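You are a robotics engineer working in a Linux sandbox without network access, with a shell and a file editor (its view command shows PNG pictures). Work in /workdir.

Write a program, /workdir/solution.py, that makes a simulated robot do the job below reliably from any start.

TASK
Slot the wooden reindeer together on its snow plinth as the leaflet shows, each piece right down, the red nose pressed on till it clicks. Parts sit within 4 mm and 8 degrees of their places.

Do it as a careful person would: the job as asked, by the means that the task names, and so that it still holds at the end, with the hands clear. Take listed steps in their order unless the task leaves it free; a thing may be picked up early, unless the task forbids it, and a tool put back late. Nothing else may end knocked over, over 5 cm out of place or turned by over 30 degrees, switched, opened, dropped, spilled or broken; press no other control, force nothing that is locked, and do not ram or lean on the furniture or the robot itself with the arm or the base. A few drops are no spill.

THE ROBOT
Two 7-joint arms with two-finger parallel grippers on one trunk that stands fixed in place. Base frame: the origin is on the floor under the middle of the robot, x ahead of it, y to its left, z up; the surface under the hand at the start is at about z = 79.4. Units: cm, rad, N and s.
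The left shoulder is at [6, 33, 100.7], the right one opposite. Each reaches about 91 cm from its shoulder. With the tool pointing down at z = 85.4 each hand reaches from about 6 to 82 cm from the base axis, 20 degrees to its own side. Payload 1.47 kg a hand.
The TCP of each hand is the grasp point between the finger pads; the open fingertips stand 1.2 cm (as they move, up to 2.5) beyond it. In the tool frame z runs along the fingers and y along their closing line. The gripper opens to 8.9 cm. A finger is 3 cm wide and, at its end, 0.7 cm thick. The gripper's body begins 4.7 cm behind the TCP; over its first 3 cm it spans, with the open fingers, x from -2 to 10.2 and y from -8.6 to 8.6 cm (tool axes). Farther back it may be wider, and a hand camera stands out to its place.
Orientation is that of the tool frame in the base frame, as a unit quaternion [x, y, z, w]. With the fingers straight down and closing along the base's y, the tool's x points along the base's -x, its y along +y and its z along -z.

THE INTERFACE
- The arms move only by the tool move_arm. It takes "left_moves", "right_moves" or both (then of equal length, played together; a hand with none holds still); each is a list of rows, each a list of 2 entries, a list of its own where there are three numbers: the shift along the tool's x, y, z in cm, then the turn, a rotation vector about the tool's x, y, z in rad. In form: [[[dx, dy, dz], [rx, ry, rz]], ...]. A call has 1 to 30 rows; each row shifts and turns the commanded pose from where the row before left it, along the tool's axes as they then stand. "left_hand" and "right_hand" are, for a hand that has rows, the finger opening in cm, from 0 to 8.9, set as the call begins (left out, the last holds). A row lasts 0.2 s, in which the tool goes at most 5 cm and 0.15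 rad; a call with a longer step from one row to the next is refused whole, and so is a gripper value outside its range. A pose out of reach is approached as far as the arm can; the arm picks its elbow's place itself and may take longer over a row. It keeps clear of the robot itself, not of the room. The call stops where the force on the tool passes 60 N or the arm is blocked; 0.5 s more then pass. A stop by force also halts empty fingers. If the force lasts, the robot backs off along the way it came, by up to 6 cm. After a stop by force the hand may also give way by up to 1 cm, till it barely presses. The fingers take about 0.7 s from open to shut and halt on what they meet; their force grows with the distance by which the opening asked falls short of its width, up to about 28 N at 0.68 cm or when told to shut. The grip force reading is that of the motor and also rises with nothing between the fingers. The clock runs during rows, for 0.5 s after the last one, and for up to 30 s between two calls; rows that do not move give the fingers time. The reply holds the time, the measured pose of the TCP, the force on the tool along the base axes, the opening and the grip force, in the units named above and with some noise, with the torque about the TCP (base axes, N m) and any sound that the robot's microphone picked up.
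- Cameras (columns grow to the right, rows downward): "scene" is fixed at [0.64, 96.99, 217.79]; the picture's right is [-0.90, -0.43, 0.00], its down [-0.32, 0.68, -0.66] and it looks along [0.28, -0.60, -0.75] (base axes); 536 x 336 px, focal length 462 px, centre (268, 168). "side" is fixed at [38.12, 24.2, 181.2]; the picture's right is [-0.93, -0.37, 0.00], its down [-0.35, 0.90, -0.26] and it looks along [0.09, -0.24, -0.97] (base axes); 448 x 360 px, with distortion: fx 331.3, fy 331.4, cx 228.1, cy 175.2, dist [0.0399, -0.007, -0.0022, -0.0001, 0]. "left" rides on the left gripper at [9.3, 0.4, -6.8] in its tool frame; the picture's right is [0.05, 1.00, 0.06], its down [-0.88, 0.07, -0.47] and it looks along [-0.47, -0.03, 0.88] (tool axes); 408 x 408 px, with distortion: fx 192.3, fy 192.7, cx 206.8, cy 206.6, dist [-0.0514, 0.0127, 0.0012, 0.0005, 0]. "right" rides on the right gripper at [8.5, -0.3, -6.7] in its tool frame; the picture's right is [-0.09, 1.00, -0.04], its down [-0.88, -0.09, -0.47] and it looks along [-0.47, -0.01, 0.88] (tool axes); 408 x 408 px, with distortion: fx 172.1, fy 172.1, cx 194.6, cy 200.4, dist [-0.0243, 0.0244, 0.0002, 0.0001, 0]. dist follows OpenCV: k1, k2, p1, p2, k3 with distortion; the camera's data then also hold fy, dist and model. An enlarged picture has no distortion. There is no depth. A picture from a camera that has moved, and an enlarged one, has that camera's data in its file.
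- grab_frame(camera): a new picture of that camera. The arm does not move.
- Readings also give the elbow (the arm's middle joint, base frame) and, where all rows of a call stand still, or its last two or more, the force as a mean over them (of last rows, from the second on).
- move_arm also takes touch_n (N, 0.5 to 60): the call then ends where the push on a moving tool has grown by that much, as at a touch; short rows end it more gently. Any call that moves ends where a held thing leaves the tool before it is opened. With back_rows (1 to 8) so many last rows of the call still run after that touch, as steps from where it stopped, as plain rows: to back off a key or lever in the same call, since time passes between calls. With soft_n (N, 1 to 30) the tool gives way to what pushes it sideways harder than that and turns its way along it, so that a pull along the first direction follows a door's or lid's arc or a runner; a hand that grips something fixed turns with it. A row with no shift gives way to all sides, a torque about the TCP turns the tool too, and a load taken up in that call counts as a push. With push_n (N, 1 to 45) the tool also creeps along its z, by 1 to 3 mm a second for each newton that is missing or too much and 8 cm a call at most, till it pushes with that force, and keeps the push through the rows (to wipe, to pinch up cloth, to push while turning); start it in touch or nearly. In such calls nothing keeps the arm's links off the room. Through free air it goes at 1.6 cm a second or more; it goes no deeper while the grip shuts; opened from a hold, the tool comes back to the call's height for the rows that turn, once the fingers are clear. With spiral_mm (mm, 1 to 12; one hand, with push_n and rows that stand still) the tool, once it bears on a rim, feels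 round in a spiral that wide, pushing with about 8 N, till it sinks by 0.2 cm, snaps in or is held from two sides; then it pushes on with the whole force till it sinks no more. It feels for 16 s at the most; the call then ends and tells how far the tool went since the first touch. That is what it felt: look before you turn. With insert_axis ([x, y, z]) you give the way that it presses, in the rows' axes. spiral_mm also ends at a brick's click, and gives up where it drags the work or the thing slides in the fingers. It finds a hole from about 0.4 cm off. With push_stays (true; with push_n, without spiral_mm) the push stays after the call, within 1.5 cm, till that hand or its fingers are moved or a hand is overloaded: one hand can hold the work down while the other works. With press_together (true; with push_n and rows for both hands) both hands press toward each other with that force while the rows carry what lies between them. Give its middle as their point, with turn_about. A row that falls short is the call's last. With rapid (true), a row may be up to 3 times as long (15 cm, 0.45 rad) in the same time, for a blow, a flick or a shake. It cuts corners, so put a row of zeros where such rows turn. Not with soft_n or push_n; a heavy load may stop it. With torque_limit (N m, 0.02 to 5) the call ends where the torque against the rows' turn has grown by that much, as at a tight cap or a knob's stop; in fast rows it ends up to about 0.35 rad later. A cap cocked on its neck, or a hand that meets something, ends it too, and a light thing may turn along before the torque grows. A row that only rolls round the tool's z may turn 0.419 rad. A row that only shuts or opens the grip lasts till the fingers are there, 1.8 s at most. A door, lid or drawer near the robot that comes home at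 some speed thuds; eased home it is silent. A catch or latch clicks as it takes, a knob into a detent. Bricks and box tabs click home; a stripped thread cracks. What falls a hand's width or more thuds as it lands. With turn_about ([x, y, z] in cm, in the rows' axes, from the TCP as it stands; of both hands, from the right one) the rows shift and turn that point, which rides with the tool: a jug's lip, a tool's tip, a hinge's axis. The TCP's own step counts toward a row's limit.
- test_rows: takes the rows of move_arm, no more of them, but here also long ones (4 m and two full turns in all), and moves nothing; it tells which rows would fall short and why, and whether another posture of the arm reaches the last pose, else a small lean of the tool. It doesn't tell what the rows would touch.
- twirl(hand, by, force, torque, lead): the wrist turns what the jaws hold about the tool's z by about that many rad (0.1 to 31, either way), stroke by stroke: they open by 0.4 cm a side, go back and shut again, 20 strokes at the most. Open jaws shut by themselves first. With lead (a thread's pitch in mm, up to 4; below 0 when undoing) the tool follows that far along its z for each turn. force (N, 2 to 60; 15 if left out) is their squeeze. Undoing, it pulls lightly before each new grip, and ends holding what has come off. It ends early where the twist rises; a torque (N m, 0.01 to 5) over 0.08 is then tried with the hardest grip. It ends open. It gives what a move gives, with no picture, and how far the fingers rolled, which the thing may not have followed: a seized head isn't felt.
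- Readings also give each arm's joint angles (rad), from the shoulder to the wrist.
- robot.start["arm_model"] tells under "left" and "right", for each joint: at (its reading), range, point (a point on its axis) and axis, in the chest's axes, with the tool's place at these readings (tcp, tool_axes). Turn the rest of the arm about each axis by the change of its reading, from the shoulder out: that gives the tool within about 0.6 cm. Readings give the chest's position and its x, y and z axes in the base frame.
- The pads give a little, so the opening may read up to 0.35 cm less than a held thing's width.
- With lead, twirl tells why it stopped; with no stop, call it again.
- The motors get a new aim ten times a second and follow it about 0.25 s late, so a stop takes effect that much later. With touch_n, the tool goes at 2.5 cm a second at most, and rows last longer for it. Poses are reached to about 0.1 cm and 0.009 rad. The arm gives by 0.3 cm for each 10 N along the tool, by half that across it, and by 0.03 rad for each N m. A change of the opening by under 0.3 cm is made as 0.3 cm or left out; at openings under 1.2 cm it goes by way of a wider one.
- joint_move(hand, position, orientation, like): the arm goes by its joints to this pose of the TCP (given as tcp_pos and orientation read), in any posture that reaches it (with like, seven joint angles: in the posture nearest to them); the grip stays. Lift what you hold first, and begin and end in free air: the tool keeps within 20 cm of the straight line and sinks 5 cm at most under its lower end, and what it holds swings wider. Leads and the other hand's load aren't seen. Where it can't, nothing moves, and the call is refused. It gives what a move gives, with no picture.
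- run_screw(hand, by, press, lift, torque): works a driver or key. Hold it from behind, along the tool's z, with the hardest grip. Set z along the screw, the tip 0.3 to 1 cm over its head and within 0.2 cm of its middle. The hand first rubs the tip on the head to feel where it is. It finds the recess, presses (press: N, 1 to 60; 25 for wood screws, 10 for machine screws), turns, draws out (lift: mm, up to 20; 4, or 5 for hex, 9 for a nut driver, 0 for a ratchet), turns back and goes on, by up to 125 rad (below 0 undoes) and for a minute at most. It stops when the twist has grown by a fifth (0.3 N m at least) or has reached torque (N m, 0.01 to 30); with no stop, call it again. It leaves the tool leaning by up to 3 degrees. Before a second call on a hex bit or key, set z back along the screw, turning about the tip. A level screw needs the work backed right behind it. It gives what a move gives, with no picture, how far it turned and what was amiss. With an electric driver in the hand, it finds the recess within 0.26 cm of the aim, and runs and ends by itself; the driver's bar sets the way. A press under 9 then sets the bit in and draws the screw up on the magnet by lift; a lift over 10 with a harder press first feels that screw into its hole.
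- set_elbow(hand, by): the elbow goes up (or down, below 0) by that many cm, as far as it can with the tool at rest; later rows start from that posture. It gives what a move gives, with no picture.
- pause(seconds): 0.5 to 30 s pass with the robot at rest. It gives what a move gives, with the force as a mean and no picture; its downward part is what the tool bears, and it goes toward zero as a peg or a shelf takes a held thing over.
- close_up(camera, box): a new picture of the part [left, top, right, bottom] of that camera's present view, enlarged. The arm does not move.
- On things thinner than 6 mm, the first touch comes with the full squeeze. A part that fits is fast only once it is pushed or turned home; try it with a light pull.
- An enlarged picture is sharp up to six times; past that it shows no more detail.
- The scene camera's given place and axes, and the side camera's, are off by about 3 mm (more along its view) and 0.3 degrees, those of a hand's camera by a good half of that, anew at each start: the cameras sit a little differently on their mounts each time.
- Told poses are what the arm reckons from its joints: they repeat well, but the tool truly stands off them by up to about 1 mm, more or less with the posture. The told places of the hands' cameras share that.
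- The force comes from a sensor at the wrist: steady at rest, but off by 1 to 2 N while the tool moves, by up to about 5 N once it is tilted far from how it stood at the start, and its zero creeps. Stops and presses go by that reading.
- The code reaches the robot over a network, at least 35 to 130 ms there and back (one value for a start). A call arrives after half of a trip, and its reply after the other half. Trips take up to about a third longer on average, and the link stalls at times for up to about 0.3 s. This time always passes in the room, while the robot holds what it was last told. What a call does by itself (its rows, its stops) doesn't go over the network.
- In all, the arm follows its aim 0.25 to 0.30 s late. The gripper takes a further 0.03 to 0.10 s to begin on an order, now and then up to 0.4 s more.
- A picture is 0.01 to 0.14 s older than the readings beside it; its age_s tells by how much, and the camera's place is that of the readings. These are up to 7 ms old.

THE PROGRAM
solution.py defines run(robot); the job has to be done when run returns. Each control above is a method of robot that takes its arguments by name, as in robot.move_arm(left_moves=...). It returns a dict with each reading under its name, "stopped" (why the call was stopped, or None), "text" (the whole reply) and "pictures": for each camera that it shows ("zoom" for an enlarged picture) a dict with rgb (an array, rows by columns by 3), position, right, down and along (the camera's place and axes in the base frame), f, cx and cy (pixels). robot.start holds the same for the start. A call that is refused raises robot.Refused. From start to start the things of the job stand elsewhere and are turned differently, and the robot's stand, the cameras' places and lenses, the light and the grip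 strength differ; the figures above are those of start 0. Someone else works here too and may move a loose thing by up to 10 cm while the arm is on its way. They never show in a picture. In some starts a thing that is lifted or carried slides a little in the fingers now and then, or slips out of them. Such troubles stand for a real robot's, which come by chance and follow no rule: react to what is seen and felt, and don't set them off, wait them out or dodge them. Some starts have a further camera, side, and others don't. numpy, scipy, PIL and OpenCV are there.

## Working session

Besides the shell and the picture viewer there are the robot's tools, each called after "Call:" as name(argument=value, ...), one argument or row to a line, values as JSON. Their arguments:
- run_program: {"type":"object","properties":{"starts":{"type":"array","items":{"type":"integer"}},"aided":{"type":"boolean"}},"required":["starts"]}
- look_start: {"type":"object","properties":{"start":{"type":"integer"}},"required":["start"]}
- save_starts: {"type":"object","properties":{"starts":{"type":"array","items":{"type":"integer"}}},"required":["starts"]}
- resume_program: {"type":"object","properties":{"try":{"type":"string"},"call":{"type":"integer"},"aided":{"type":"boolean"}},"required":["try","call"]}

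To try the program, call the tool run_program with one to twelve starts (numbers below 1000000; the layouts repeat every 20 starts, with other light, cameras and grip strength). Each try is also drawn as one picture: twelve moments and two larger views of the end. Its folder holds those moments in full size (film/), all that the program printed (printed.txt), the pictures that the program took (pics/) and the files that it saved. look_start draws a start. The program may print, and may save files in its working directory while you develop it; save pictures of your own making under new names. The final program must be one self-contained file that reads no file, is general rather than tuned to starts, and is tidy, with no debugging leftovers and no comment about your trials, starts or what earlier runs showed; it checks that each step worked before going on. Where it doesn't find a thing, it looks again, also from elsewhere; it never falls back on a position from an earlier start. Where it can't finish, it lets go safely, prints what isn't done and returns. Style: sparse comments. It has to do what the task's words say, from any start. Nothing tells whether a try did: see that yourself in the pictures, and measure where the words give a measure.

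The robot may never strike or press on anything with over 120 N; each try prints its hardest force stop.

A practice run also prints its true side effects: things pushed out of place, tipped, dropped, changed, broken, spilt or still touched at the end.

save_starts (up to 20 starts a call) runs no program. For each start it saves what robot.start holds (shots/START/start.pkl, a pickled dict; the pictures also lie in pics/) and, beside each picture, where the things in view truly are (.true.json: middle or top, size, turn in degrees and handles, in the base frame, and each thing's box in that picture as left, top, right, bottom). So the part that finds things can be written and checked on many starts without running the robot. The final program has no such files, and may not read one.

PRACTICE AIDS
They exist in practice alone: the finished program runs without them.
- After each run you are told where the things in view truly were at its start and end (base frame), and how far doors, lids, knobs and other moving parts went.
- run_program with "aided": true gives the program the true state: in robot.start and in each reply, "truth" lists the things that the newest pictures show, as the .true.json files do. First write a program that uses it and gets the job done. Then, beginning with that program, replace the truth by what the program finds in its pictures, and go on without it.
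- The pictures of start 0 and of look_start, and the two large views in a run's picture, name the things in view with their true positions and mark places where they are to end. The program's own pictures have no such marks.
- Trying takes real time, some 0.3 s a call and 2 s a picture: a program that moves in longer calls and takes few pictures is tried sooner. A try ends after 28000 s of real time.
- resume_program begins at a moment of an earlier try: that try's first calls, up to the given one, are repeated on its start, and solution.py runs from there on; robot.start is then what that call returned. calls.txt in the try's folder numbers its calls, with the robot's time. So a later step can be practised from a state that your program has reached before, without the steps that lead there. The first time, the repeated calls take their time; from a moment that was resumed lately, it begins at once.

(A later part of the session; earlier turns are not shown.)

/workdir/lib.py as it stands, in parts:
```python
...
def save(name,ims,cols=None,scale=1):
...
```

```bash
cd /workdir && cat src/p_build.py
```

```text
# ---------------------------------------------------------------- building

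class Builder(Handler):
    def supports(self, step):
        kind = 'legs' if step.kind == 'body' else 'body'
        return [self.plinth] if step.kind == 'legs' else [part for part in self.built if part.kind == kind]

    def seat(self, step):
        """Where a step's part belongs, going by the latest sight of what bears it."""
        supports = self.supports(step)
        if step.kind != 'body':
            return pose(supports[0].at([step.x, 0, step.z]), supports[0].T[:3, :3] @ rot(UP * np.pi / 2))
        front, back = (legs.at([0, 0, step.z + 3]) for legs in supports)
        ahead = unit((front - back) * [1, 1, 0])
        up = sum(legs.T[:3, 2] for legs in supports)
        up = unit(up - ahead * (up @ ahead))
        return pose((front + back) / 2 - up * 3 * self.stretch[1], pointing(up, ahead))

    def seats(self, step, grasp):
        """The ways round in which a part fits. On the snout the fingers have to close across the body."""
        turn = np.arctan2(-grasp.hand[1, 1], grasp.hand[0, 1]) if step.kind == 'nose' else 0.0
        seat = self.seat(step)
        return [seat @ pose(R=rot(UP * (turn + more))) for more in (0.0, np.pi)[:1 + (step.kind != 'body')]]

    def misfit(self, step, part):
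        """How far a part is from its seat: sideways, upward, and the angle."""
        seat = self.seat(step)
        x, y, z = apply(inverse(seat), part.at(UP * step.entry / 2)) - UP * step.entry / 2 * self.stretch[1]
        if step.kind == 'nose':
            return np.hypot(x, y), z, 0.0
        return np.hypot(x, y), z, min(apart(T, part.T)[1] for T in self.seats(step, None))

    def sits(self, step, part):
        aside, up, angle = self.misfit(step, part)
        note('SEATED', step.name, aside, up, np.degrees(angle))  #D
        return aside < 0.3 and up < 0.22 and angle < 0.11

    def joint(self, step):
        """Points round the place where a step's part meets its support."""
        long = 7.5 if step.kind == 'body' else 3.2
        corners = np.meshgrid([-long, long], [-2, 2], [step.entry - 2, step.entry + 5])
        return apply(self.seat(step), np.stack(corners, -1).reshape(-1, 3))

    def fit_supports(self, step, pictures):
        """Follows the reindeer, which slides easily, and then the pieces that bear this step's part."""
        supports, whole = self.supports(step), [self.plinth, *self.built]
        self.set_plinth(self.plinth.T)
        olds = [s.T for s in supports]  #D
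        cameras = [place_knob(pictures[0], 0.05), place_knob(pictures[1], 0.08)]
        fit(pictures, supports, self.things(), [pose_knob(whole, [0.3, 0.3, 0, 0, 0, 0.02])] + cameras,
            (0.6, 0.4, 0.25))
        spread = [0.1, 0.1, 0, 0, 0, 0.01] if step.kind == 'legs' else [0.1, 0.1, 0.08, 0.012, 0.004, 0.006]
        traces = fit(pictures, supports, self.things(), [pose_knob([s], spread) for s in supports] + cameras,
                     (0.25, 0.12, 0.07))
        note('  support', shot('support', pictures, supports), [(t.count, round(float(agreement([t])), 2)) for t in traces], [six(o, s.T) for o, s in zip(olds, supports)], pictures[1].offset)  #D
        return agreement(traces) > 0.6

    def measure(self, arm, step, part):
        """Fits a part and its support to both hands' pictures. Tells for each whether the pictures agree."""
        points = np.vstack([self.joint(step), part.T[:3, 3] + 2 * spiral(6)])
        pictures = [hand.look(points, 1.5) for hand in (arm, arm.other)]
        support = self.fit_supports(step, pictures)
        if arm in self.held:
            return support, self.fit_load(arm, pictures)
        scope = [1.2, 1.2, 1.2, 0, 0, 0] if part.kind == 'nose' else [0.7, 0.7, 2.4, 0.16, 0.2, 0.16]
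        return support, self.fit_piece(part, pictures, pose(part.middle, part.T[:3, :3]), scope)

    def observe(self, arm, step, part):
        """Measures, looking again from elsewhere while the pictures leave doubt."""
        for sides in ((0.35, 0.6), (1.2, 1.0), (0.0, 0.8), None):
            support, piece = self.measure(arm, step, part)
            if support and piece:
                return
            if sides:
                self.watch(arm.other, self.joint(step), [arm.q], sides + (0.8, 0.5))
                if not support:
                    self.refind_plinth([hand.look() for hand in self.arms])
        raise Trouble('the %s and its place were not both seen' % step.name)

    def aim(self, step, plan, height, nudge=(0, 0)):
        """The pose of the held part at this height over its seat."""
        seat = self.seats(step, self.held[plan.arm][1])[plan.goal]
        return seat @ pose([0, nudge[0], height * self.stretch[1]], rot(UP * nudge[1]))

    def line_up(self, step, part, plan, nudge):
        """Brings the part just over its seat by sight."""
        arm = plan.arm

        def hand(above):
            return self.aim(step, plan, step.entry + above, nudge) @ self.held[arm][1].hand

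        for _ in range(4):
            self.observe(arm, step, part)
            distance, angle = apart(arm.T, hand(0.7))
            if distance < 0.25 and angle < 0.03:
                break
            if distance > 4.5 or angle > 0.25:
                self.reach(arm, arm.chain.eased(hand(2.0), 0.06))
            else:
                self.go(arm, hand(0.7), step=1.0, turn=0.06, rest=2)
        if apart(arm.T, hand(0.7))[1] > 0.008:
            self.go(arm, hand(0.55), step=0.15, touch_n=2.5)

    def lower(self, step, part, plan, nudge):
        """Lowers the part by feel, aiming afresh before each narrow place. Tells whether it went in."""
        def sink(height, force, aside=nudge):
            # the wrist turns only in coarse steps, so the foot of the part is aimed by shifting alone
            way = self.aim(step, plan, height, aside)[:3, 3] - part.T[:3, 3]
            self.go(plan.arm, shifted(plan.arm.T, way), step=0.25 if force > 3 else 0.15, touch_n=force)
            return self.misfit(step, part)[1] / self.stretch[1]

        stops = [(step.entry + 0.35, 2.5), (step.entry + 0.15, 2.5)]
        if step.mesh < step.entry:
            stops += [(step.mesh + 0.4, 4), (step.mesh + 0.2, 4)]
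        for height, force in stops + [(0.2, 2.0) if step.kind == 'nose' else (-0.4, 4)]:
            up = sink(height, force)
            if up > height + 0.45:
                break
        if step.kind != 'nose' and 0.2 < up < step.mesh - 0.1:
            up = sink(-0.4, 9, (0, 0))
        note('down', np.array(self.misfit(step, part)), six(self.aim(step, plan, 0), part.T))  #D
        return up < step.mesh - 0.42

    def insert(self, step, part, plan):
        arm = plan.arm
        self.check_plinth(arm.other)
        self.reach(arm, arm.chain.eased(self.aim(step, plan, step.entry + 3.5) @ self.held[arm][1].hand, 0.09))
        if not arm.other.watching:
            self.watch(arm.other, self.joint(step), [arm.q])
        for nudge in NUDGES:
            self.line_up(step, part, plan, nudge)
            if self.lower(step, part, plan, nudge):
                return
            self.go(arm, shifted(arm.T, UP * (step.entry + 1.2 - self.misfit(step, part)[1])), step=0.6, rest=2)
        raise Trouble('the %s did not go in' % step.name)

    def fingertips_on(self, point, arms, others=()):
        """An arm and a pose that set shut fingertips on a point of the reindeer from above."""
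        points = self.obstacles()
        points = points[points[:, 2] > point[2] + 0.3]

        def terms(arm, T, cost):
            yield cost + 0.3 * (arm is not arms[0]) + 0.1 * apart(arm.T, T)[1]
            yield 2 * self.effort(arm, T, 6.0, 0.0) if room(T, 0.0, UP, points) > 0.1 else np.inf
            yield np.inf if others and self.gap(arm, arm.chain.posture(T)[0], others) < 0 else 0.0

        candidates = []
        for arm, turn, tilt in product(arms, np.arange(4) * np.pi / 2, (0.0, 0.1, 0.2, 0.4)):
            for lean in (0.0, -0.3, 0.3):
                R = self.plinth.T[:3, :3] @ rot([tilt, lean, 0]) @ pointing(-UP, heading(turn))
                T = pose(point - fingertip(0) * R[:, 2], R)
                candidates.append(((arm, T), terms(arm, T, 2 * tilt + 6 * abs(lean) + 0.5 * abs(np.cos(turn)))))
        best = first(cheapest(candidates))
        if best is None:
            raise Trouble('no hand can press there')
        return best

    @property
    def rump(self):
        return self.supports(STEPS[-1])[0].at([-LEG_X, 0, BACK_HIGH])

    def press(self, step, part, arm):
        """Pushes a piece right down with shut fingertips."""
        up, bodies = self.misfit(step, part)[1], self.supports(STEPS[-1])
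        # legs that already bear the body are pressed through its back
        T = bodies[0].T @ pose([step.x / 2 * self.stretch[0], 0, 0]) if step.kind == 'legs' and bodies else part.T
        points = apply(inverse(T), np.vstack([thing.cloud() for thing in {part, *self.built}]))
        top = points[np.linalg.norm(points[:, :2], axis=1) < 1.2, 2].max()
        arm, T = self.fingertips_on(apply(T, UP * top), [arm, arm.other])
        self.reach(arm, shifted(T, 2 * UP), 0.0)
        arm.move(shifted(T, -UP * (up + 0.7)), step=0.2, touch_n=18)
        arm.move(shifted(arm.T, 5 * UP), step=1.5)
        part.T = shifted(part.T, -UP * up / 2)
        self.watch(arm.other, self.joint(step), [arm.q])
        return arm

    def click_nose(self, part, clicks):
        """Presses the nose home while the other hand holds the rump down against the leverage."""
        presser, helper = self.right, self.left
        presser.busy = helper.busy = False
        top = self.fingertips_on(part.middle + UP * NOSE_RADIUS * self.stretch[1], [presser])[1]
        rump = self.fingertips_on(self.rump, [helper], [presser.chain.posture(top)[0]])[1]
        self.reach(presser, shifted(top, 2 * UP), 0.0)
        presser.busy = True
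        self.reach(helper, shifted(rump, 2 * UP), 0.0)
        helper.move(shifted(rump, -0.4 * UP), step=0.2, touch_n=2.5)
        rump = helper.T
        helper.push(rump, 12, push_stays=True)
        presser.move(shifted(top, -0.4 * UP), step=0.2, touch_n=3)
        top = presser.T
        for force in (6, 10, 14, 18, 22, 26, 30, 34, 38, 42, 45, 45):
            if self.clicks > clicks:
                break
            helper.push(rump, max(12, force), push_stays=True)
            presser.push(top, force)
            note('nose', force, presser.force, helper.force, presser.T[:3, 3] - top[:3, 3], helper.T[:3, 3] - rump[:3, 3])  #D
        for arm in (presser, helper):
            arm.move(shifted(arm.T, 5 * UP), step=0.4)
        self.watch(helper, self.joint(STEPS[3]), [presser.q])
        return self.clicks > clicks

    @property
    def clicks(self):
        return self.left.clicks + self.right.clicks

    def take(self, step, part, plan):
        """Sets the other hand to watch the seat, out of the way, and takes the part."""
        arm, grasp = plan.arm, plan.grasp
        pick, put = (T @ grasp.hand for T in (part.T, self.seats(step, grasp)[plan.goal]))
        route = [arm.chain.posture(arm.chain.eased(T, CANT))[0] for T in (pick, put)]
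        route += arm.chain.postures(raised(pick, put[2, 3] + 8), shifted(put, 8 * UP), 4)
        self.watch(arm.other, self.joint(step), route)
        self.pick(part, plan)

    def fetch(self, step):
        """Gets a part for this step into a hand, in a grasp that suits its seat."""
        if all(part.T is None for part in self.loose if part.kind == step.kind) or self.disturbed:
            self.search(step.kind)
        parts = [part for part in self.loose if part.kind == step.kind and part.T is not None]
        # one that has fallen onto the plinth is in the way of its twin
        parts = [part for part in parts if self.floor(part.cloud()).max() > self.level] or parts
        planners = []
        for part in sorted(parts, key=lambda part: np.linalg.norm(part.middle - self.plinth.middle)):
            if step.kind == 'nose':
                self.stand_nose(part, part in self.tried)
            self.settle(part)
            planners.append(Planner(self, part, lambda grasp: self.seats(step, grasp)))
        for planner in planners:
            plan = planner.direct()
            if plan is not None:
                self.take(step, planner.part, plan)
                return planner.part, plan
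        for planner in planners if step.kind != 'nose' else ():
            passing = planner.passing()
            if passing is not None:
                self.pass_over(planner.part, *passing)
                return planner.part, passing[1]
        self.clear(parts[0])
        raise Trouble('no grasp suits the %s' % step.name)

    def attempt(self, step):
        part, plan = self.fetch(step)
        arm, clicks = plan.arm, self.clicks
        arm.busy = True
        self.tried.add(part)
        try:
            self.insert(step, part, plan)
            self.release(arm)
        except Lost:
            if np.linalg.norm((self.last_seen[step.kind].middle - self.seat(step)[:3, 3])[:2]) > 5:
                raise
            # it may have fallen into its seat
            part.T = self.seat(step)
            arm.move(shifted(arm.T, 5 * UP), rest=2)
            self.watch(arm.other, self.joint(step), [arm.q])
        try:
            self.observe(arm, step, part)
        except Trouble:
            raise self.lost(part, 'is not in its place') from None
        if step.kind == 'nose':
            if self.misfit(step, part)[0] > 0.35 or not any(self.click_nose(part, clicks) for _ in range(2)):
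                raise Trouble('the nose did not click')
            arm = self.right
            self.built[part] = inverse(self.plinth.T) @ self.seat(step)
            self.observe(arm, step, part)
        self.press_home(step, part, arm)

    def press_home(self, step, part, arm):
        """Presses a measured part until it is seen to sit right, and counts it as built."""
        for presses in range(3):
            if self.sits(step, part):
                self.built[part] = inverse(self.plinth.T) @ part.T
                return
            if presses < 2 and step.kind != 'nose' and self.misfit(step, part)[0] < 0.6:
                arm.busy = False
                arm = self.press(step, part, arm)
                self.observe(arm, step, part)
        raise Trouble('the %s does not sit right' % step.name)

    def review(self, count):
        """Looks over the first steps again and presses down what has risen."""
        points = np.vstack([part.outline() for part in self.built])
        for arm in self.arms:
            self.watch(arm, points)
        for step, part in list(zip(STEPS, self.built))[:count]:
            if all(self.measure(self.right, step, part)) and not self.sits(step, part):
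                self.watch(self.left, self.joint(step), [self.right.q], (0.35, 0.6, 0.8))
                self.observe(self.right, step, part)
                self.press_home(step, part, self.right)
                for arm in self.arms:
                    self.watch(arm, points)

    def free_hands(self):
        for arm in self.arms:
            arm.busy = False
        while self.caught:
            self.held.update([self.caught.popitem()])
        for arm in list(self.held):
            with suppress(Trouble):
                self.put_down(arm)

    def build(self, step):
        self.left.failures = self.right.failures = 0
        for tries in range(TRIES):
            try:
                if tries and self.supports(STEPS[-1]):
                    self.review(3)
                if len(self.built) == STEPS.index(step):
                    self.attempt(step)
                return
            except Trouble as trouble:
                note('TROUBLE', trouble)  #D
                if tries == TRIES - 1 or isinstance(trouble, Gone):
                    raise
            finally:
                self.free_hands()


def run(robot):
    builder = Builder(robot)
    try:
        builder.survey()
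        for step in STEPS:
            builder.build(step)
        builder.review(len(STEPS))
        print('The reindeer is built.')
    except Trouble as trouble:
        undone = [step.name for step in STEPS[len(builder.built):]] or ['the last check']
        print('Not done: %s (%s).' % (', '.join(undone), trouble))
    if builder.board.T is not None:
        builder.free_hands()
        for arm in builder.arms:
            with suppress(Trouble):
                builder.park(arm)
```

```bash
cd /workdir && ls runs/044_start209/pics | tail -110 | tr '\n' ' '; cat src/k_grasp.py; cat src/n_scout.py
```

```text
558_zoom.json 558_zoom.png 563_left.json 563_left.png 568_zoom.json 568_zoom.png 569_zoom.json 569_zoom.png 571_zoom.json 571_zoom.png 572_zoom.json 572_zoom.png 580_zoom.json 580_zoom.png 581_zoom.json 581_zoom.png 591_zoom.json 591_zoom.png 595_left.json 595_left.png 603_zoom.json 603_zoom.png 604_zoom.json 604_zoom.png 605_zoom.json 605_zoom.png 606_zoom.json 606_zoom.png 607_zoom.json 607_zoom.png 608_zoom.json 608_zoom.png 612_zoom.json 612_zoom.png 615_zoom.json 615_zoom.png 619_zoom.json 619_zoom.png 625_zoom.json 625_zoom.png 626_zoom.json 626_zoom.png 627_zoom.json 627_zoom.png 628_zoom.json 628_zoom.png 629_zoom.json 629_zoom.png 630_zoom.json 630_zoom.png 637_zoom.json 637_zoom.png 638_zoom.json 638_zoom.png 639_zoom.json 639_zoom.png 640_zoom.json 640_zoom.png 641_zoom.json 641_zoom.png 642_zoom.json 642_zoom.png 648_zoom.json 648_zoom.png 649_zoom.json 649_zoom.png 650_zoom.json 650_zoom.png 651_zoom.json 651_zoom.png 652_zoom.json 652_zoom.png 653_zoom.json 653_zoom.png 658_zoom.json 658_zoom.png 659_zoom.json 659_zoom.png 660_zoom.json 660_zoom.png 661_zoom.json 661_zoom.png 662_zoom.json 662_zoom.png 663_zoom.json 663_zoom.png 669_zoom.json 669_zoom.png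 670_zoom.json 670_zoom.png 671_zoom.json 671_zoom.png 672_zoom.json 672_zoom.png 673_zoom.json 673_zoom.png 674_zoom.json 674_zoom.png 679_zoom.json 679_zoom.png 680_zoom.json 680_zoom.png 681_zoom.json 681_zoom.png 682_zoom.json 682_zoom.png 683_zoom.json 683_zoom.png 684_zoom.json 684_zoom.png # ---------------------------------------------------------------- grasps

# hand: the tool's pose in the part's axes; wide and loose: the openings before the grip and after it.
Grasp = namedtuple('Grasp', 'cost by hand width wide loose')
PAD = 1.5


def face_grasps(part):
    """Grips on the two faces of a plate, with the fingers leaning in its plane."""
    cells = part.plate.area * part.stretch
    balance, width = cells[:, 0].mean(), THICK * part.stretch[0]
    grasps = []
    for lean in (0.0, 0.25, -0.25, 0.5, -0.5, 0.8, -0.8, 1.15, -1.15, 1.55, -1.55, 2.3, -2.3, np.pi):
        side, ahead = np.array([np.cos(lean), 0, np.sin(lean)]), np.array([np.sin(lean), 0, -np.cos(lean)])
        across, along = cells @ side[::2], cells @ ahead[::2]
        for offset in np.arange(np.ceil(across.min() * 3), across.max() * 3) / 3:
            under = np.abs(across - offset) < PAD
            for depth in along[under].min() + np.array([0.9, 1.3, 1.7, 2.2, 2.8, 3.5]):
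                pad = cells[under & (along < depth)]
                area, lever = 0.09 * len(pad), abs(pad[:, 0].mean() - balance)
                if area < 1.5 or lever > 3.5:
                    continue
                cost = 3 / area + 0.2 * lever / np.sqrt(pad.var(0).sum()) + 0.6 * abs(lean)
                place = offset * side + (depth - fingertip(width)) * ahead
                grasps += [Grasp(cost, 'faces', pose(place, pointing(ahead, sign * side)), width, 2.0, 1.3)
                           for sign in (-1, 1)]
    return grasps


def pinches(across, along, middle, reach):
    """Where pads that reach so far to either side of `middle` can pinch an outline: low, high, flaw."""
    away = np.abs(along - middle)
    core = np.sort(across[away < 0.6 * reach])
    for run in np.split(core, np.flatnonzero(np.diff(core) > 1.6) + 1) + [core]:
        if len(run) < 2 or not 0.9 < run[-1] - run[0] < 8.6:
            continue
        near = (across > run[0] - 1.2) & (across < run[-1] + 1.2)
        slants, touches, ends = [], [], []
        for sign, end in ((-1, run[0]), (1, run[-1])):
            out = sign * (across - end)
            most = out[near & (away < reach)].max()
            slants.append(2.5 * (out[near & (away < reach + 0.4)].max() - most))
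            touches.append(along[near & (away < reach) & (out > most - 0.05)])
            ends.append(end + sign * most)
        skew = max(0, touches[0].min() - touches[1].max(), touches[1].min() - touches[0].max()) / np.ptp(ends)
        if max(slants) < 0.3 and skew < 0.12 and np.ptp(ends) < 8.6:
            yield ends[0], ends[1], sum(slants) + 3 * skew, np.concatenate(touches).mean()


def edge_grasps(part):
    """Grips on two cut edges of a plate that lies on its side. A leaning finger grips with its corner."""
    cells = part.plate.area * part.stretch
    points = np.vstack([part.plate.points * part.stretch, cells])
    down = np.array([0, -np.sign(part.T[2, 1]), 0])
    grasps = []
    for angle in np.arange(0, np.pi - 0.01, np.pi / 18):
        closing, strip = np.array([np.cos(angle), 0, np.sin(angle)]), np.array([-np.sin(angle), 0, np.cos(angle)])
        across, along = points @ closing[::2], points @ strip[::2]
        for middle in np.arange(along.min(), along.max(), 0.3):
            for reach, leans in ((PAD - 0.2, [0.0]), (0.5, [0.45, -0.45, 0.75, -0.75])):
                for low, high, flaw, touch in set(pinches(across, along, middle, reach)):
                    width, centre = high - low, closing * (low + high) / 2
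                    lever = np.linalg.norm((centre + touch * strip)[::2] - cells.mean(0))
                    for lean in leans:
                        ahead = np.cos(lean) * down + np.sin(lean) * strip
                        side = np.cos(lean) * strip - np.sin(lean) * down
                        # the middle of the pad's rounded corner, or of its end
                        corner = centre + middle * strip + (THICK / 2 * part.stretch[0] - 0.08 - 0.35) * down
                        place = corner + np.sign(lean) * (PAD - 0.3) * side - (fingertip(width) - 0.35) * ahead
                        cost = 1.5 + 2 * flaw + 0.2 * lever + max(0, width - 7.6)
                        grasps += [Grasp(cost, 'edges', pose(place, pointing(ahead, sign * side)), width,
                                         min(width + 1.0, OPEN), min(width + 0.8, OPEN)) for sign in (-1, 1)]
    return grasps


def ball_grasps(part):
    """Grips on the nose's equator."""
    radius, grasps = NOSE_RADIUS * part.stretch[0], []
    for spin, lean in product(np.arange(24) * np.pi / 12, np.arange(-3, 4) * 0.3):
        R = rot(UP * spin) @ pointing(-UP, heading(0)) @ rot([0, lean, 0])
        for aside in (0.0, 0.45, -0.45, 0.9, -0.9):
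            place = UP * NOSE_FLAT * part.stretch[1] - R @ [aside, 0, fingertip(2 * radius) - 0.55]
            grasps.append(Grasp(1.2 * abs(lean) + 0.6 * abs(aside), 'ball', pose(place, R), 2 * radius,
                                2 * radius + 1.2, 2 * radius + 0.8))
    return grasps


def grasps_of(part):
    if part.kind == 'nose':
        grasps = ball_grasps(part)
    else:
        flatness = abs(part.T[2, 1])
        grasps = (face_grasps(part) if flatness < 0.93 else []) + (edge_grasps(part) if flatness > 0.4 else [])
    return sorted((g for g in grasps if (part.T @ g.hand)[2, 2] < -0.35), key=lambda g: g.cost)


def way_in(T):
    """The direction, about upward, along which the open fingers come and go."""
    return unit(UP - T[2, 1] * T[:3, 1])


def room(T, opening, way, points):
    """The hand's least clearance on its way to T."""
    points = points[np.linalg.norm(points - apply(T, [2, 0, -12]), axis=1) < 28]
    least = hand_clearance(T, opening, points)
    for back in (1.0, 2.2, 3.6, 5.2, 7.5):
        if least > 0:
            least = min(least, hand_clearance(shifted(T, back * way), opening, points))
    return least


# ---------------------------------------------------------------- finding everything

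class Scout(Bench):
    def find_plinth(self):
        found = [oval for data in self.robot.start['pictures'].values() for oval in ovals(Picture(data))]
        high = max(arm.T[2, 3] for arm in self.arms)
        for x, y in ((38, 22), (46, 16), (32, 16), (52, 30)):
            for arm in sorted(self.arms, key=lambda a: a.out * a.T[1, 3]):
                T = pose([x, arm.out * y, high], pointing(-UP, heading(np.pi)))
                q = arm.chain.posture(T)[0]
                if q is not None:
                    arm.jump(T, q)
            if match_ovals(found) is None:
                for camera in self.robot.start['pictures']:
                    found += ovals(Picture(self.robot.grab_frame(camera=camera)['pictures'][camera]))
            if match_ovals(found) is not None:
                self.plinth.T, self.stretch[:] = match_ovals(found)
                self.board.T = self.plinth.T
                return
        raise Trouble('the plinth was not found')

    def photograph(self, arm, zone):
        """Three pictures of a zone of the board."""
        grid = np.meshgrid(np.linspace(*zone[:2], 4), np.linspace(*zone[2:], 3), [0, 8])
        points = self.board.at(np.stack(grid, -1).reshape(-1, 3))
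        u, v = np.clip(np.mean(zone[:2]), -26, 26), np.clip(np.mean(zone[2:]), -14, 4)
        return [self.look_from(arm, points, [u + arm.out * aside, v - back, high])
                for aside, back, high in ((0, 3, 38), (12, 19, 32), (-12, 19, 32))]

    def survey(self):
        """Finds the plinth and the parts, the kit's stretch, and how the hand cameras truly sit."""
        self.find_plinth()
        rim, close, wide = self.plinth.outline(), [], []
        for arm, zone in zip(self.arms, ZONES):
            close.append(self.look_from(arm, rim, [-2 * arm.out, -9, 26]))
            R = pointing(-UP, self.board.T[:3, 0] * arm.out)
            if self.travel(arm, pose(self.board.at([-3 * arm.out, -2, 27]) - R @ arm.mount[:3, 3], R), rest=2):
                close.append(arm.look(rim, 0.8))
            close.append(self.look_from(arm, rim, [-24 * arm.out, -19, 22]))
            wide.append(self.photograph(arm, zone))

        plinth, level = self.plinth, [1, 1, 1, 0, 0, 0.05]
        plinth.T, self.stretch[:] = match_ovals([oval for p in close for oval in ovals(p)]) or (plinth.T, self.stretch)
        fit(close, [plinth], [plinth], [pose_knob([plinth], level), stretch_knob(self.stretch, [0.05, 0.03])],
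            (0.8, 0.5, 0.3))
        cameras = [mount_knob(arm) for arm in self.arms] + [place_knob(picture) for picture in close]
        traces = fit(close, [plinth], [plinth], [pose_knob([plinth], level), stretch_knob(self.stretch, [0.05, 0.03])]
                     + cameras)
        if agreement(traces) < 0.6:
            raise Trouble('the plinth was not recognised')
        self.board.T = plinth.T
        self.holders = [Thing('holder', holder(length), self.stretch, pose(self.board.at([u, v, 0]), plinth.T[:3, :3]))
                        for u, v, length in HOLDERS]
        for pictures, zone in zip(wide, ZONES):
            self.identify(pictures, zone, STANDING)
        found = [part for part in self.parts if part.T is not None and part.kind != 'nose']
        for part in found:
            self.settle(part)
        knobs = [pose_knob([part], [0.3, 0.3, 0.01, 0.01, 0.003, 0.05]) for part in found]
        knobs += [pose_knob([plinth], [0.1, 0.1, 0, 0, 0, 0.01])]
        knobs += [place_knob(picture) for picture in sum(wide, [])] + [stretch_knob(self.stretch, [0.01, 0.04])]
        traces = fit(close + sum(wide, []), found + [plinth], self.things(), knobs + cameras)
        note('survey', shot('survey', close + sum(wide, []), self.things()), self.stretch * 100, [(p.kind, round(float(agreement(traces, p)), 2)) for p in found], [a.correction[:3, 3] for a in self.arms])  #D

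    def guesses(self, part, evidence, zone, extent):
        """Batches of poses to try, the likeliest kind of pose first, each with how far off they may be."""
        if part.kind == 'nose':
            places = red_balls(evidence, self.things([part]), NOSE_RADIUS * self.stretch[0])
            mouths = [place - UP * NOSE_FLAT * self.stretch[1] for place in places if place[2] < self.level + 4]
            yield [pose(mouth, self.board.T[:3, :3]) for mouth in mouths], [0.5, 0.5, 0.5, 0, 0, 0]
            return
        # the second scan also counts the pixels of the holders, behind which a small part can all but vanish
        scan, rescan = (Scan(part, evidence, self.things(but), self.board, np.add(zone, [-6, 6, -6, 6]))
                        for but in ([part], [part] + self.holders))
        upright, anyhow = [0.5, 0.5, 0.1, 0.03, 0.01, 0.1], [0.7, 0.7, 0.7, 0.2, 0.2, 0.2]
        yield [thing.T for thing, (u, v, _) in zip(self.holders, HOLDERS)
               if zone[0] < u < zone[1] and zone[2] < v < zone[3] and part.kind != 'body'], upright
        if part.kind in self.last_seen:
            last = self.last_seen[part.kind]
            frame = pose(last.middle)
            yield [frame @ nudge @ inverse(frame) @ last.T for nudge in nudges(12, [0.8] * 3 + [0.3] * 3)], anyhow
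        for poses in (scan.standing, rescan.standing):
            yield [T for score, T in poses() if score > 0.3], upright
        for poses in [scan.lying, rescan.lying] * (extent >= LYING) + [scan.leaning] * (extent >= LEANING):
            yield [T for score, T in poses() if score > 0.2], anyhow

    def merit(self, part, traces):
        """How well the pictures bear out a pose. Edges seen end-on, or those of another part, prove nothing."""
        shown = sorted(agreement([trace]) for trace in traces)
        if len(shown) < 2 or shown[-2] < 0.5:
            return 0.0
        if part.kind != 'nose':
            faces = [t for t in traces if abs(unit(t.picture.T[:3, 3] - part.middle) @ part.T[:3, 1]) > 0.2]
            others = [p for p in self.things([part, self.plinth, *self.holders]) if p.kind != 'nose']
            if all(agreement([t]) < 0.6 for t in faces) or any(part.overlap(other) > 0.25 for other in others):
                return 0.0
        return agreement(traces, least=len(part.plate.points))

    def locate(self, part, evidence, zone, extent):
        best, pictures = (0.7, None), [e.picture for e in evidence]
        for poses, spread in self.guesses(part, evidence, zone, extent):
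            for part.T in poses:
                traces = fit(pictures, [part], self.things(), [pose_knob([part], spread, pose(part.middle))],
                             (spread[0], 0.45, 0.3, 0.15, 0.08))
                best = max(best, (self.merit(part, traces), part.T), key=lambda v: v[0])
                if best[0] > 0.88:
                    break
            if best[0] > 0.78:
                break
        part.T = best[1]
        if part.T is not None: note('found' if not extent else 'FOUND', part.kind, best[0], apply(inverse(self.board.T), part.middle), 'y', self.board.T[:3, :3].T @ part.T[:3, 1], 'z', self.board.T[:3, :3].T @ part.T[:3, 2], off(part))  #D
        return part.T is not None

    def identify(self, pictures, zone, extent):
        """Looks in the pictures for each part whose place is not known."""
        evidence, absent = [Evidence(picture, self.board) for picture in pictures], set()
        for part in self.parts:
            if part.T is None and part.kind not in absent and not self.locate(part, evidence, zone, extent):
                absent.add(part.kind)

    def nearer(self, point):
        return self.left if point[1] > 0 else self.right

    def search(self, kind):
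        """Looks for a loose part of this kind, first where it was last seen, then all over the board and round it."""
        zones, places = [MIDDLE_ZONE, *ZONES], []
        if kind in self.last_seen:
            u, v = apply(inverse(self.board.T), self.last_seen[kind].middle)[:2] / self.stretch[0]
            places.append(((u - 12, u + 12, v - 12, min(v + 12, 14)), LEANING))
            zones.sort(key=lambda zone: abs(zone[0] + zone[1] - 2 * u))
        places += [(zone, LYING) for zone in zones + OUTER_ZONES]
        places += [(np.add(zone, [4, 4, 3, 3]), LEANING) for zone in zones]
        missing = [part for part in self.parts if part.kind == kind and part.T is None]
        for zone, extent in places:
            pictures = self.photograph(self.nearer(self.board.at([np.mean(zone[:2]), np.mean(zone[2:]), 0])), zone)
            for part in self.loose:
                if part.T is not None and not self.confirm(part, pictures):
                    self.lose(part)
            self.identify(pictures, zone, extent)
            note('search', kind, np.array(zone), shot('search', pictures, self.loose), usage())  #D
            self.disturbed = False
            if all(part.T is not None for part in missing):
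                return
        if all(part.T is None for part in self.loose if part.kind == kind):
            raise Gone('the %s was not found' % kind)

    def refind_plinth(self, pictures):
        """Looks for the plinth, with all that stands on it, round where it was."""
        whole, before = [self.plinth, *self.built], self.plinth.T
        u, v = apply(inverse(self.board.T), before[:3, 3])[:2] / self.stretch[0]
        scan = Scan(self.plinth, [Evidence(picture, self.board) for picture in pictures], self.things(whole),
                    self.board, (u - 13, u + 13, v - 13, v + 13))
        best = (0.6, before)
        for T in [before] + [T for _, T in scan.standing()]:
            self.set_plinth(T if T[:3, 0] @ before[:3, 0] > 0 else T @ pose(R=rot(UP * np.pi)))
            merit = agreement(fit(pictures, [self.plinth], self.things(), [pose_knob(whole, [1, 1, 0, 0, 0, 0.1])],
                                  (1.0, 0.6, 0.3, 0.15)))
            best = max(best, (merit, self.plinth.T), key=lambda v: v[0])
        self.set_plinth(best[1])
        note('refind', best[0], six(before, best[1]), shot('refind', pictures, [self.plinth]))  #D

    def check_plinth(self, arm):
        before = self.plinth.T
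        there = self.confirm(self.plinth, [arm.look()])
        self.plinth.T = before
        if not there:
            self.refind_plinth([hand.look() for hand in self.arms])

    def set_plinth(self, T):
        self.plinth.T = T
        for part, place in self.built.items():
            part.T = T @ place

    def settle(self, part):
        """Takes a part that is nearly upright or flat on the ground to be just so."""
        middle, points = part.middle, part.outline()
        if np.ptp(self.floor(points)) > 0 and part.kind != 'nose':
            return
        for axis in (part.T[:3, 2], part.T[:3, 1], -part.T[:3, 1]):
            if axis[2] > np.cos(0.05):
                part.T = pose(middle, rot(np.cross(axis, UP))) @ pose(-middle) @ part.T
        low = part.outline()[:, 2].min() - self.floor(middle)
        if abs(low) < 0.3:
            part.T = shifted(part.T, -low * UP)

    def confirm(self, part, pictures):
        """Refines a loose part's pose. False where the pictures show that it is no longer there."""
        before, frame = part.T, pose(part.middle)
        spread = [0.2, 0.2, 0.08] + ([0, 0, 0] if part.kind == 'nose' else [0.01, 0.01, 0.03])
        traces = fit(pictures, [part], self.things(), [pose_knob([part], spread, frame)])
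        note('confirm', part.kind, shot('confirm', pictures, [part]), agreement(traces), [t.count for t in traces], six(before, part.T))  #D
        if agreement(traces) > 0.5:
            return True
        part.T = before
        return sum(trace.count for trace in traces) < 20
```

```bash
cd /workdir && python3 -c "
from PIL import Image
import glob
names=['591_zoom','595_left','603_zoom','604_zoom','612_zoom','615_zoom','619_zoom','625_zoom','626_zoom','684_zoom']
W=420
im=Image.new('RGB',(W*4,W*3))
for i,n in enumerate(names):
    a=Image.open('runs/044_start209/pics/%s.png'%n).convert('RGB'); print(n,a.size)
    a.thumbnail((W,W)); im.paste(a,(W*(i%4),W*(i//4)))
im.save('v/a.png')"
```

```text
591_zoom (408, 408)
595_left (408, 408)
603_zoom (408, 408)
604_zoom (408, 408)
612_zoom (408, 408)
615_zoom (408, 408)
619_zoom (408, 408)
625_zoom (408, 408)
626_zoom (408, 408)
684_zoom (408, 408)
```

View /workdir/v/a.png

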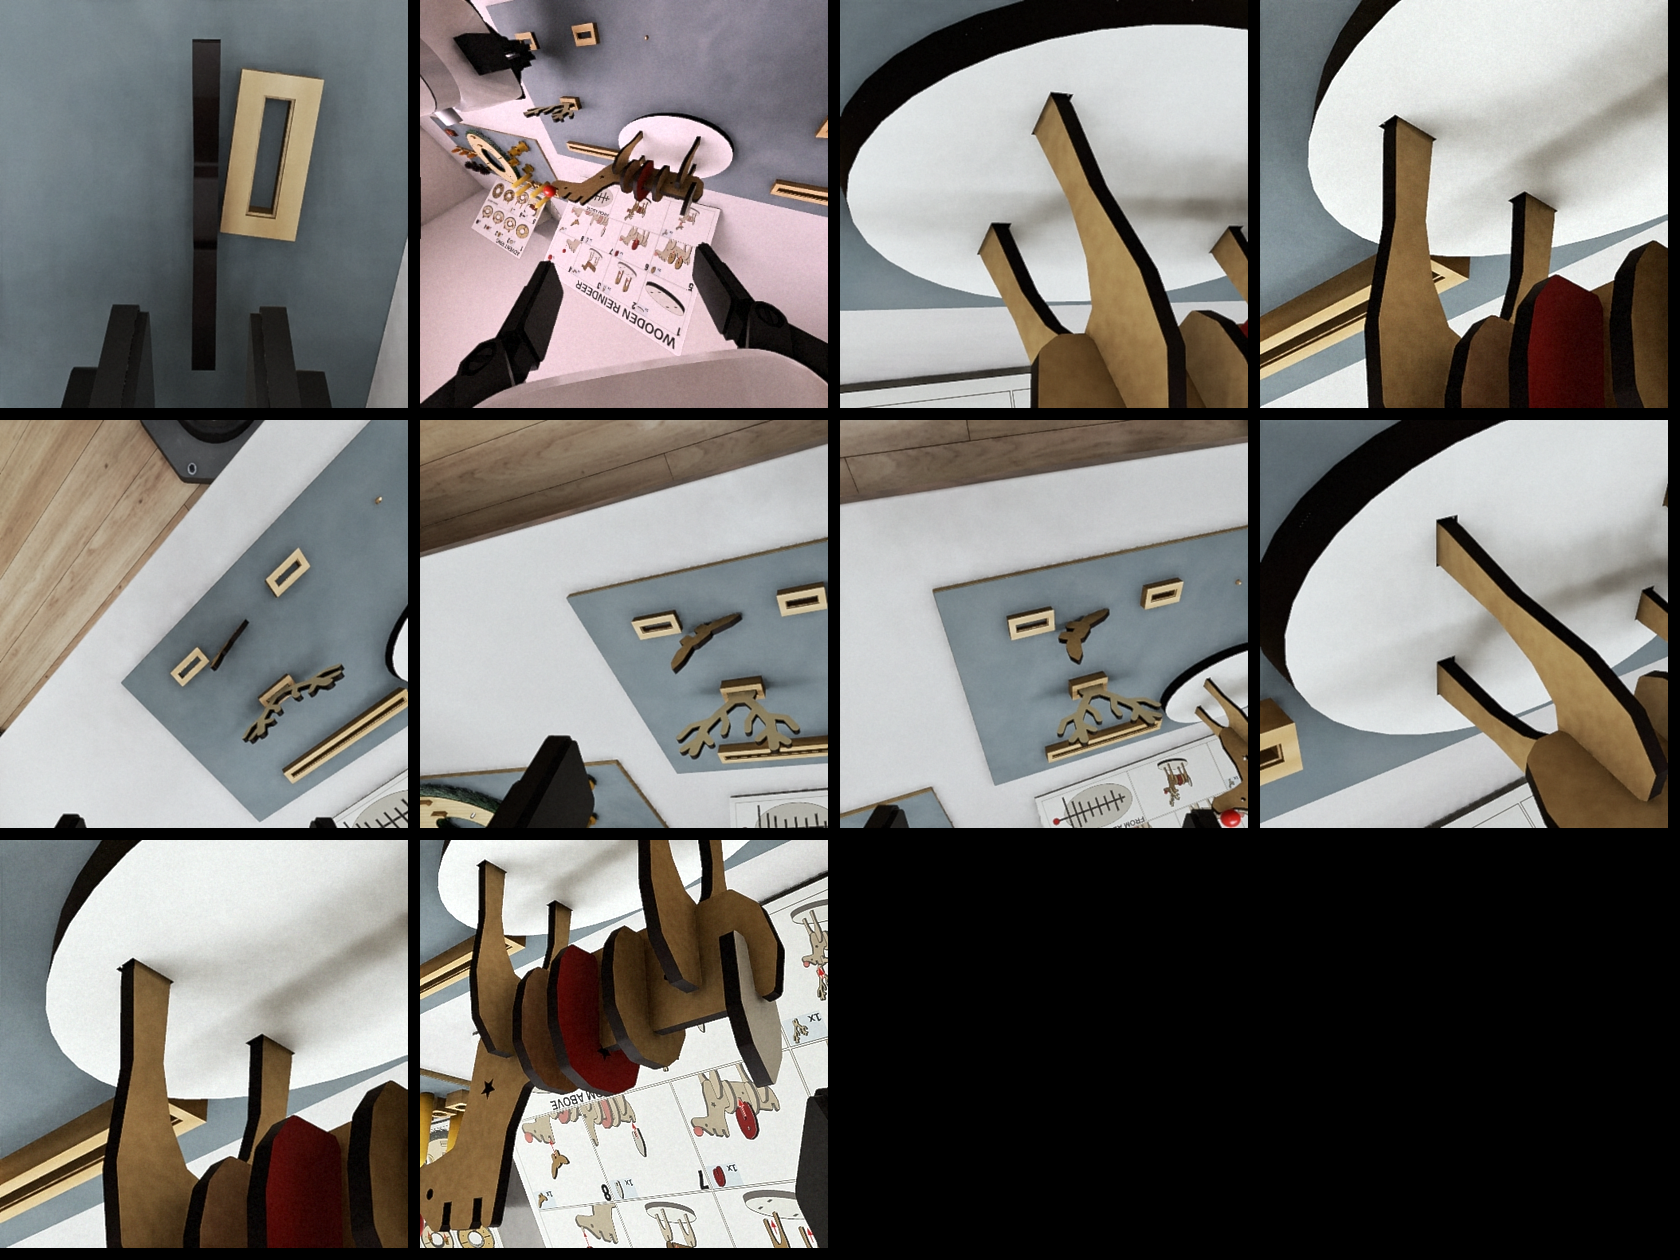

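```bash
cd /workdir && cat mk.sh && cat t4.py && cat lib.py | head -80 && ./mk.sh && cat dev.py
```

```text
#!/bin/bash
# ./mk.sh final -> tidy file; ./mk.sh [extra files] -> with debug lines
cd /workdir
if [ "$1" = final ]; then cat src/a_head.py src/c_pic.py src/b_arm.py $(ls src/[d-z]_*.py) | grep -v '#D$' | python3 -c "import sys;print(sys.stdin.read().rstrip())" > solution.py
else cat src/a_head.py src/c_pic.py src/b_arm.py $(ls src/[d-z]_*.py) dev.py "$@" > solution.py; fi
python3 -m py_compile solution.py
from lib import *
import lib
def off(p): return ''
lib.off=off
class FakeRobot:
    def __init__(s,n): s.start=start(n)
def rebuild(run,k,n=None):
    n=int(run.split('start')[1])%20 if n is None else n
    d,P=load(run);F,pics,th,tg=scene(d,P,k)
    b=Builder(FakeRobot(n));b.stretch[:]=F['stretch']
    F0=d['fits'][0];lv=lambda T:pose(T[:3,3],pointing(UP,T[:3,0]));b.board.T=lv(F0['things'][0][1]);b.plinth.T=lv(th[0].T)
    b.holders=[Thing('holder',t.plate,b.stretch,t.T) for t in th if t.kind=='holder']
    for t in th[10:]:
        p=next(p for p in b.parts if p.kind==t.kind and p.T is None);p.T=t.T
    b.truth=F['truth']
    return b,pics
def prebuild(b,n):
    for step in STEPS[len(b.built):n]:
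        part=next(p for p in b.loose if p.kind==step.kind);part.T=b.seat(step);b.built[part]=inverse(b.plinth.T)@part.T
import glob,sys
NOW={}
def note(*a): print(*a)
def shot(*a): return ''
for _f in ['a_head','c_pic','b_arm']+sorted(x[4:-3] for x in glob.glob('src/[d-z]_*.py')):
    exec(compile(open(f'src/{_f}.py').read(),f'src/{_f}.py','exec'))
from util import *
import time
np.set_printoptions(precision=3,suppress=True,linewidth=200)
class FakeArm:
    def __init__(s,side): s.side=side; s.correction=np.eye(4); s.out=1 if side=='left' else -1
def load(run):
    d=pickle.load(open(glob.glob(f'runs/{run}/log.pkl')[0],'rb'))
    arms={s:FakeArm(s) for s in('left','right')};P=[]
    for z in d['log']:
        T=z['told']
        p=Picture(dict(rgb=cv2.imdecode(z['jpg'],1),position=T[:3,3],right=T[:3,0],down=T[:3,1],along=T[:3,2],f=z['f'],cx=z['centre'][0]+.5,cy=z['centre'][1]+.5))
        p.arm=arms.get(z['side']);p.hands=z['hands'];p.tag=z['tag'];p.z=z;P.append(p)
    d['arms']=arms
    return d,P
def save(name,ims,cols=None,scale=1):
    cols=cols or len(ims);rows=[]
    for k in range(0,len(ims),cols):
        r=ims[k:k+cols];H=max(i.shape[0] for i in r)
        rows.append(np.hstack([np.pad(i,((0,H-i.shape[0]),(0,3),(0,0))) for i in r]))
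    W=max(r.shape[1] for r in rows)
    im=np.vstack([np.pad(r,((0,3),(0,W-r.shape[1]),(0,0))) for r in rows])[...,::-1]
    if scale!=1: im=cv2.resize(im,None,fx=scale,fy=scale,interpolation=cv2.INTER_AREA)
    cv2.imwrite(name,im)
def draw(p,traces,k=2):
    im=cv2.resize(p.rgb,None,fx=k,fy=k,interpolation=cv2.INTER_CUBIC)
    for t in traces:
        if t.picture is not p: continue
        px=(t.lines()[0]+.5)*k-.5
        for q,h in zip(px,t.hits()): cv2.circle(im,tuple(np.round(q*16).astype(int)),12,(0,255,0) if h else (255,0,255),-1,cv2.LINE_AA,4)
    return im
NAMES={'legs':'pair of legs','rib':'reindeer rib','saddle':'red saddle','tail':'white tail','ears':'pair of ears','antlers':'pair of antlers','body':'reindeer body','nose':'red nose','plinth':'snow plinth'}
def err(t,T):
    c=min(T[NAMES[t.kind]],key=lambda x:np.linalg.norm(t.middle-x['centre']))
    y=np.degrees(np.arctan2(t.T[1,0],t.T[0,0]))
    return (t.middle-c['centre']).round(2),round(float((y-c['yaw']+90)%180-90),1)
PL=make_plates()
def scene(d,P,k):
    F=d['fits'][k];st=F['stretch'].copy();hs=iter(HOLDERS)
    th=[Thing(kind,holder(next(hs)[2]) if kind=='holder' else PL[kind],st,T.copy()) for kind,T,_ in F['things']]
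    tg=[t for t,f in zip(th,F['things']) if f[2]];pics=[]
    for n,T in F['pics']:
        p=P[n];p.arm=None;p.told=T;p.offset=np.zeros(3);pics.append(p)
    return F,pics,th,tg
def overlay(d,P,k,z=1.3):
    F,pics,th,tg=scene(d,P,k);out=[]
    for p in pics:
        tr=[t for t in(Trace(p,x,th) for x in tg) if t.count]
        for t in tr:t.search(.1)
        im=draw(p,tr,z);cv2.putText(im,'#%d'%k,(3,14),0,.5,(255,255,0),1);out.append(im)
    return out
def rectify(p,O,a,b,xr,yr,ppc=60,gamma=1.0,grid=1.0,polys=()):
    import rect as R_
    T=p.T;c=dict(rgb=p.rgb,position=T[:3,3],right=T[:3,0],down=T[:3,1],along=T[:3,2],f=p.f,cx=p.centre[0]+.5,cy=p.centre[1]+.5)
    return R_.rect(c,O,a,b,xr,yr,ppc,gamma,grid,polys)
def six(A, B):
    D = inverse(A) @ B
    return np.r_[D[:3, 3], np.degrees(rotvec(D))]
def off(p): return ''


import pickle, time, sys, traceback, faulthandler
faulthandler.enable(open("fault.txt", "w"))
np.set_printoptions(precision=2, suppress=True, linewidth=250)
LOG, FITS, CALLS, NOW = [], [], [], dict(t=0, truth=None, b=None)
def note(*a):
    a = [round(float(x), 2) if isinstance(x, (float, np.floating)) else x for x in a]
    with open('notes.txt', 'a') as f: print('%6.1f' % NOW['t'], *a, file=f)
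def heard(arm, control, arguments, reply):
    NOW['t'] = reply['time']; NOW['truth'] = reply.get('truth')
    pl = [np.array(t['centre']) for t in NOW['truth'] or [] if t['name'] == 'snow plinth']
    CALLS.append(dict(t=reply['time'], control=control, side=arm.side, q=arm.q, T=arm.T, oq=arm.other.q, force=arm.force, arguments=arguments, plinth=pl and pl[0], width=arm.width))
    if pl:
        if NOW.get('pl') is not None and np.linalg.norm(pl[0] - NOW['pl']) > 0.4: note('   PLINTH MOVED', len(CALLS) - 1, arm.side, control, pl[0] - NOW['pl'])
        NOW['pl'] = pl[0]
    extra = [l for l in reply['text'].split('\n') if not l.startswith(('time', 'left_', 'right_', 'chest', 'left joints', 'right joints'))]
    if reply['stopped'] or any(w in reply['text'].lower() for w in ('click', 'thud', 'sound', 'heard')):
        note('   !', arm.side, control, arm.force, ' | '.join(extra).replace('the force on the tool changed by as much as was asked', 'touch').replace("; the commanded pose now lies on the row's line, as far along as the tool got", '')[:300])
def usage():
    import resource
    return 'cpu %d s, %d MB' % (time.process_time(), resource.getrusage(resource.RUSAGE_SELF).ru_maxrss // 1024)
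def keep(p):
    p.n = len(LOG); LOG.append(dict(jpg=cv2.imencode('.png', p.rgb)[1], f=p.f, centre=p.centre, told=p.told, side=p.arm.side, hands=p.hands, tag=NOW['t'])); return p
def shot(tag, pictures, targets):
    b = NOW['b']; things = b.things()
    FITS.append(dict(tag=tag, t=NOW['t'], pics=[(p.n, p.T) for p in pictures], things=[(t.kind, t.T.copy(), t in targets) for t in things], stretch=b.stretch.copy(), truth=NOW['truth']))
    return '#%d' % (len(FITS) - 1)
def dump():
    pickle.dump(dict(fits=FITS, calls=CALLS, log=LOG), open('log.pkl', 'wb'))
def six(A, B):
    D = inverse(A) @ B
    return np.r_[D[:3, 3], np.degrees(rotvec(D))]
NAMES={'legs':'pair of legs','rib':'reindeer rib','saddle':'red saddle','tail':'white tail','ears':'pair of ears','antlers':'pair of antlers','body':'reindeer body','nose':'red nose','plinth':'snow plinth'}
def off(part):
    c = [t for t in NOW['truth'] or [] if t['name'] == NAMES[part.kind]]
    if not c: return ''
    c = min(c, key=lambda t: np.linalg.norm(part.middle - t['centre']))
    return ('true', part.middle - c['centre'], c['tilt'])
def down(yaw, lean=0.0): return pointing(-UP, heading(yaw)) @ rot([0, -lean, 0])
_run = run
def run(robot):
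    try: _run(robot)
    except Exception: note(traceback.format_exc()); print(traceback.format_exc().strip().split('\n')[-1][:100])
    finally: note('END', usage()); dump()
```

Call:
run_program(
  starts=[209],
  aided=true,
)

```text
start 209: the program ran to its end; ended at 761 s after 527 calls; force stops 0; side effects: none; picture: runs/045_start209/film.png
truly, at the start (base frame, cm): pair of legs middle [61.2, 32.5, 85.7], turned 105.0 degrees; pair of legs middle [65.3, 23.5, 85.7], turned -15.0 degrees; reindeer rib middle [51.3, 30.8, 82.7], turned 95.0 degrees; reindeer rib middle [56.4, 19.3, 82.7], turned 104.0 degrees; red saddle middle [46.7, 22.7, 83.0], turned 103.0 degrees; white tail middle [54.6, -20.4, 82.6], turned 104.0 degrees; pair of ears middle [59.4, -33.3, 81.6], turned 110.0 degrees; pair of antlers middle [66.4, -26.3, 84.6], turned 102.0 degrees; reindeer body middle [77.3, -24.0, 85.7], turned -76.0 degrees; red nose middle [53.3, -14.5, 80.7], turned -75.0 degrees; reindeer board middle [60.9, -1.4, 80.0], turned -76.0 degrees; snow plinth middle [65.3, 0.7, 80.7], turned -76.0 degrees
truly, at the end (base frame, cm): pair of legs middle [64.1, 6.1, 86.3], turned -166.0 degrees; pair of legs middle [66.9, -4.6, 86.3], turned 14.0 degrees; reindeer rib middle [66.2, -2.0, 91.6], turned 14.0 degrees; reindeer rib middle [64.8, 3.4, 91.6], turned -166.0 degrees; red saddle middle [65.5, 0.7, 91.9], turned 14.0 degrees; white tail middle [63.6, 8.1, 93.6], turned 14.0 degrees; pair of ears middle [67.3, -6.6, 99.3], turned -166.0 degrees; pair of antlers middle [68.0, -8.9, 102.1], turned 14.0 degrees; reindeer body middle [66.3, -2.3, 94.1], turned -76.0 degrees; red nose middle [69.0, -13.2, 99.6], turned 45.0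 degrees
The reindeer is built.
```

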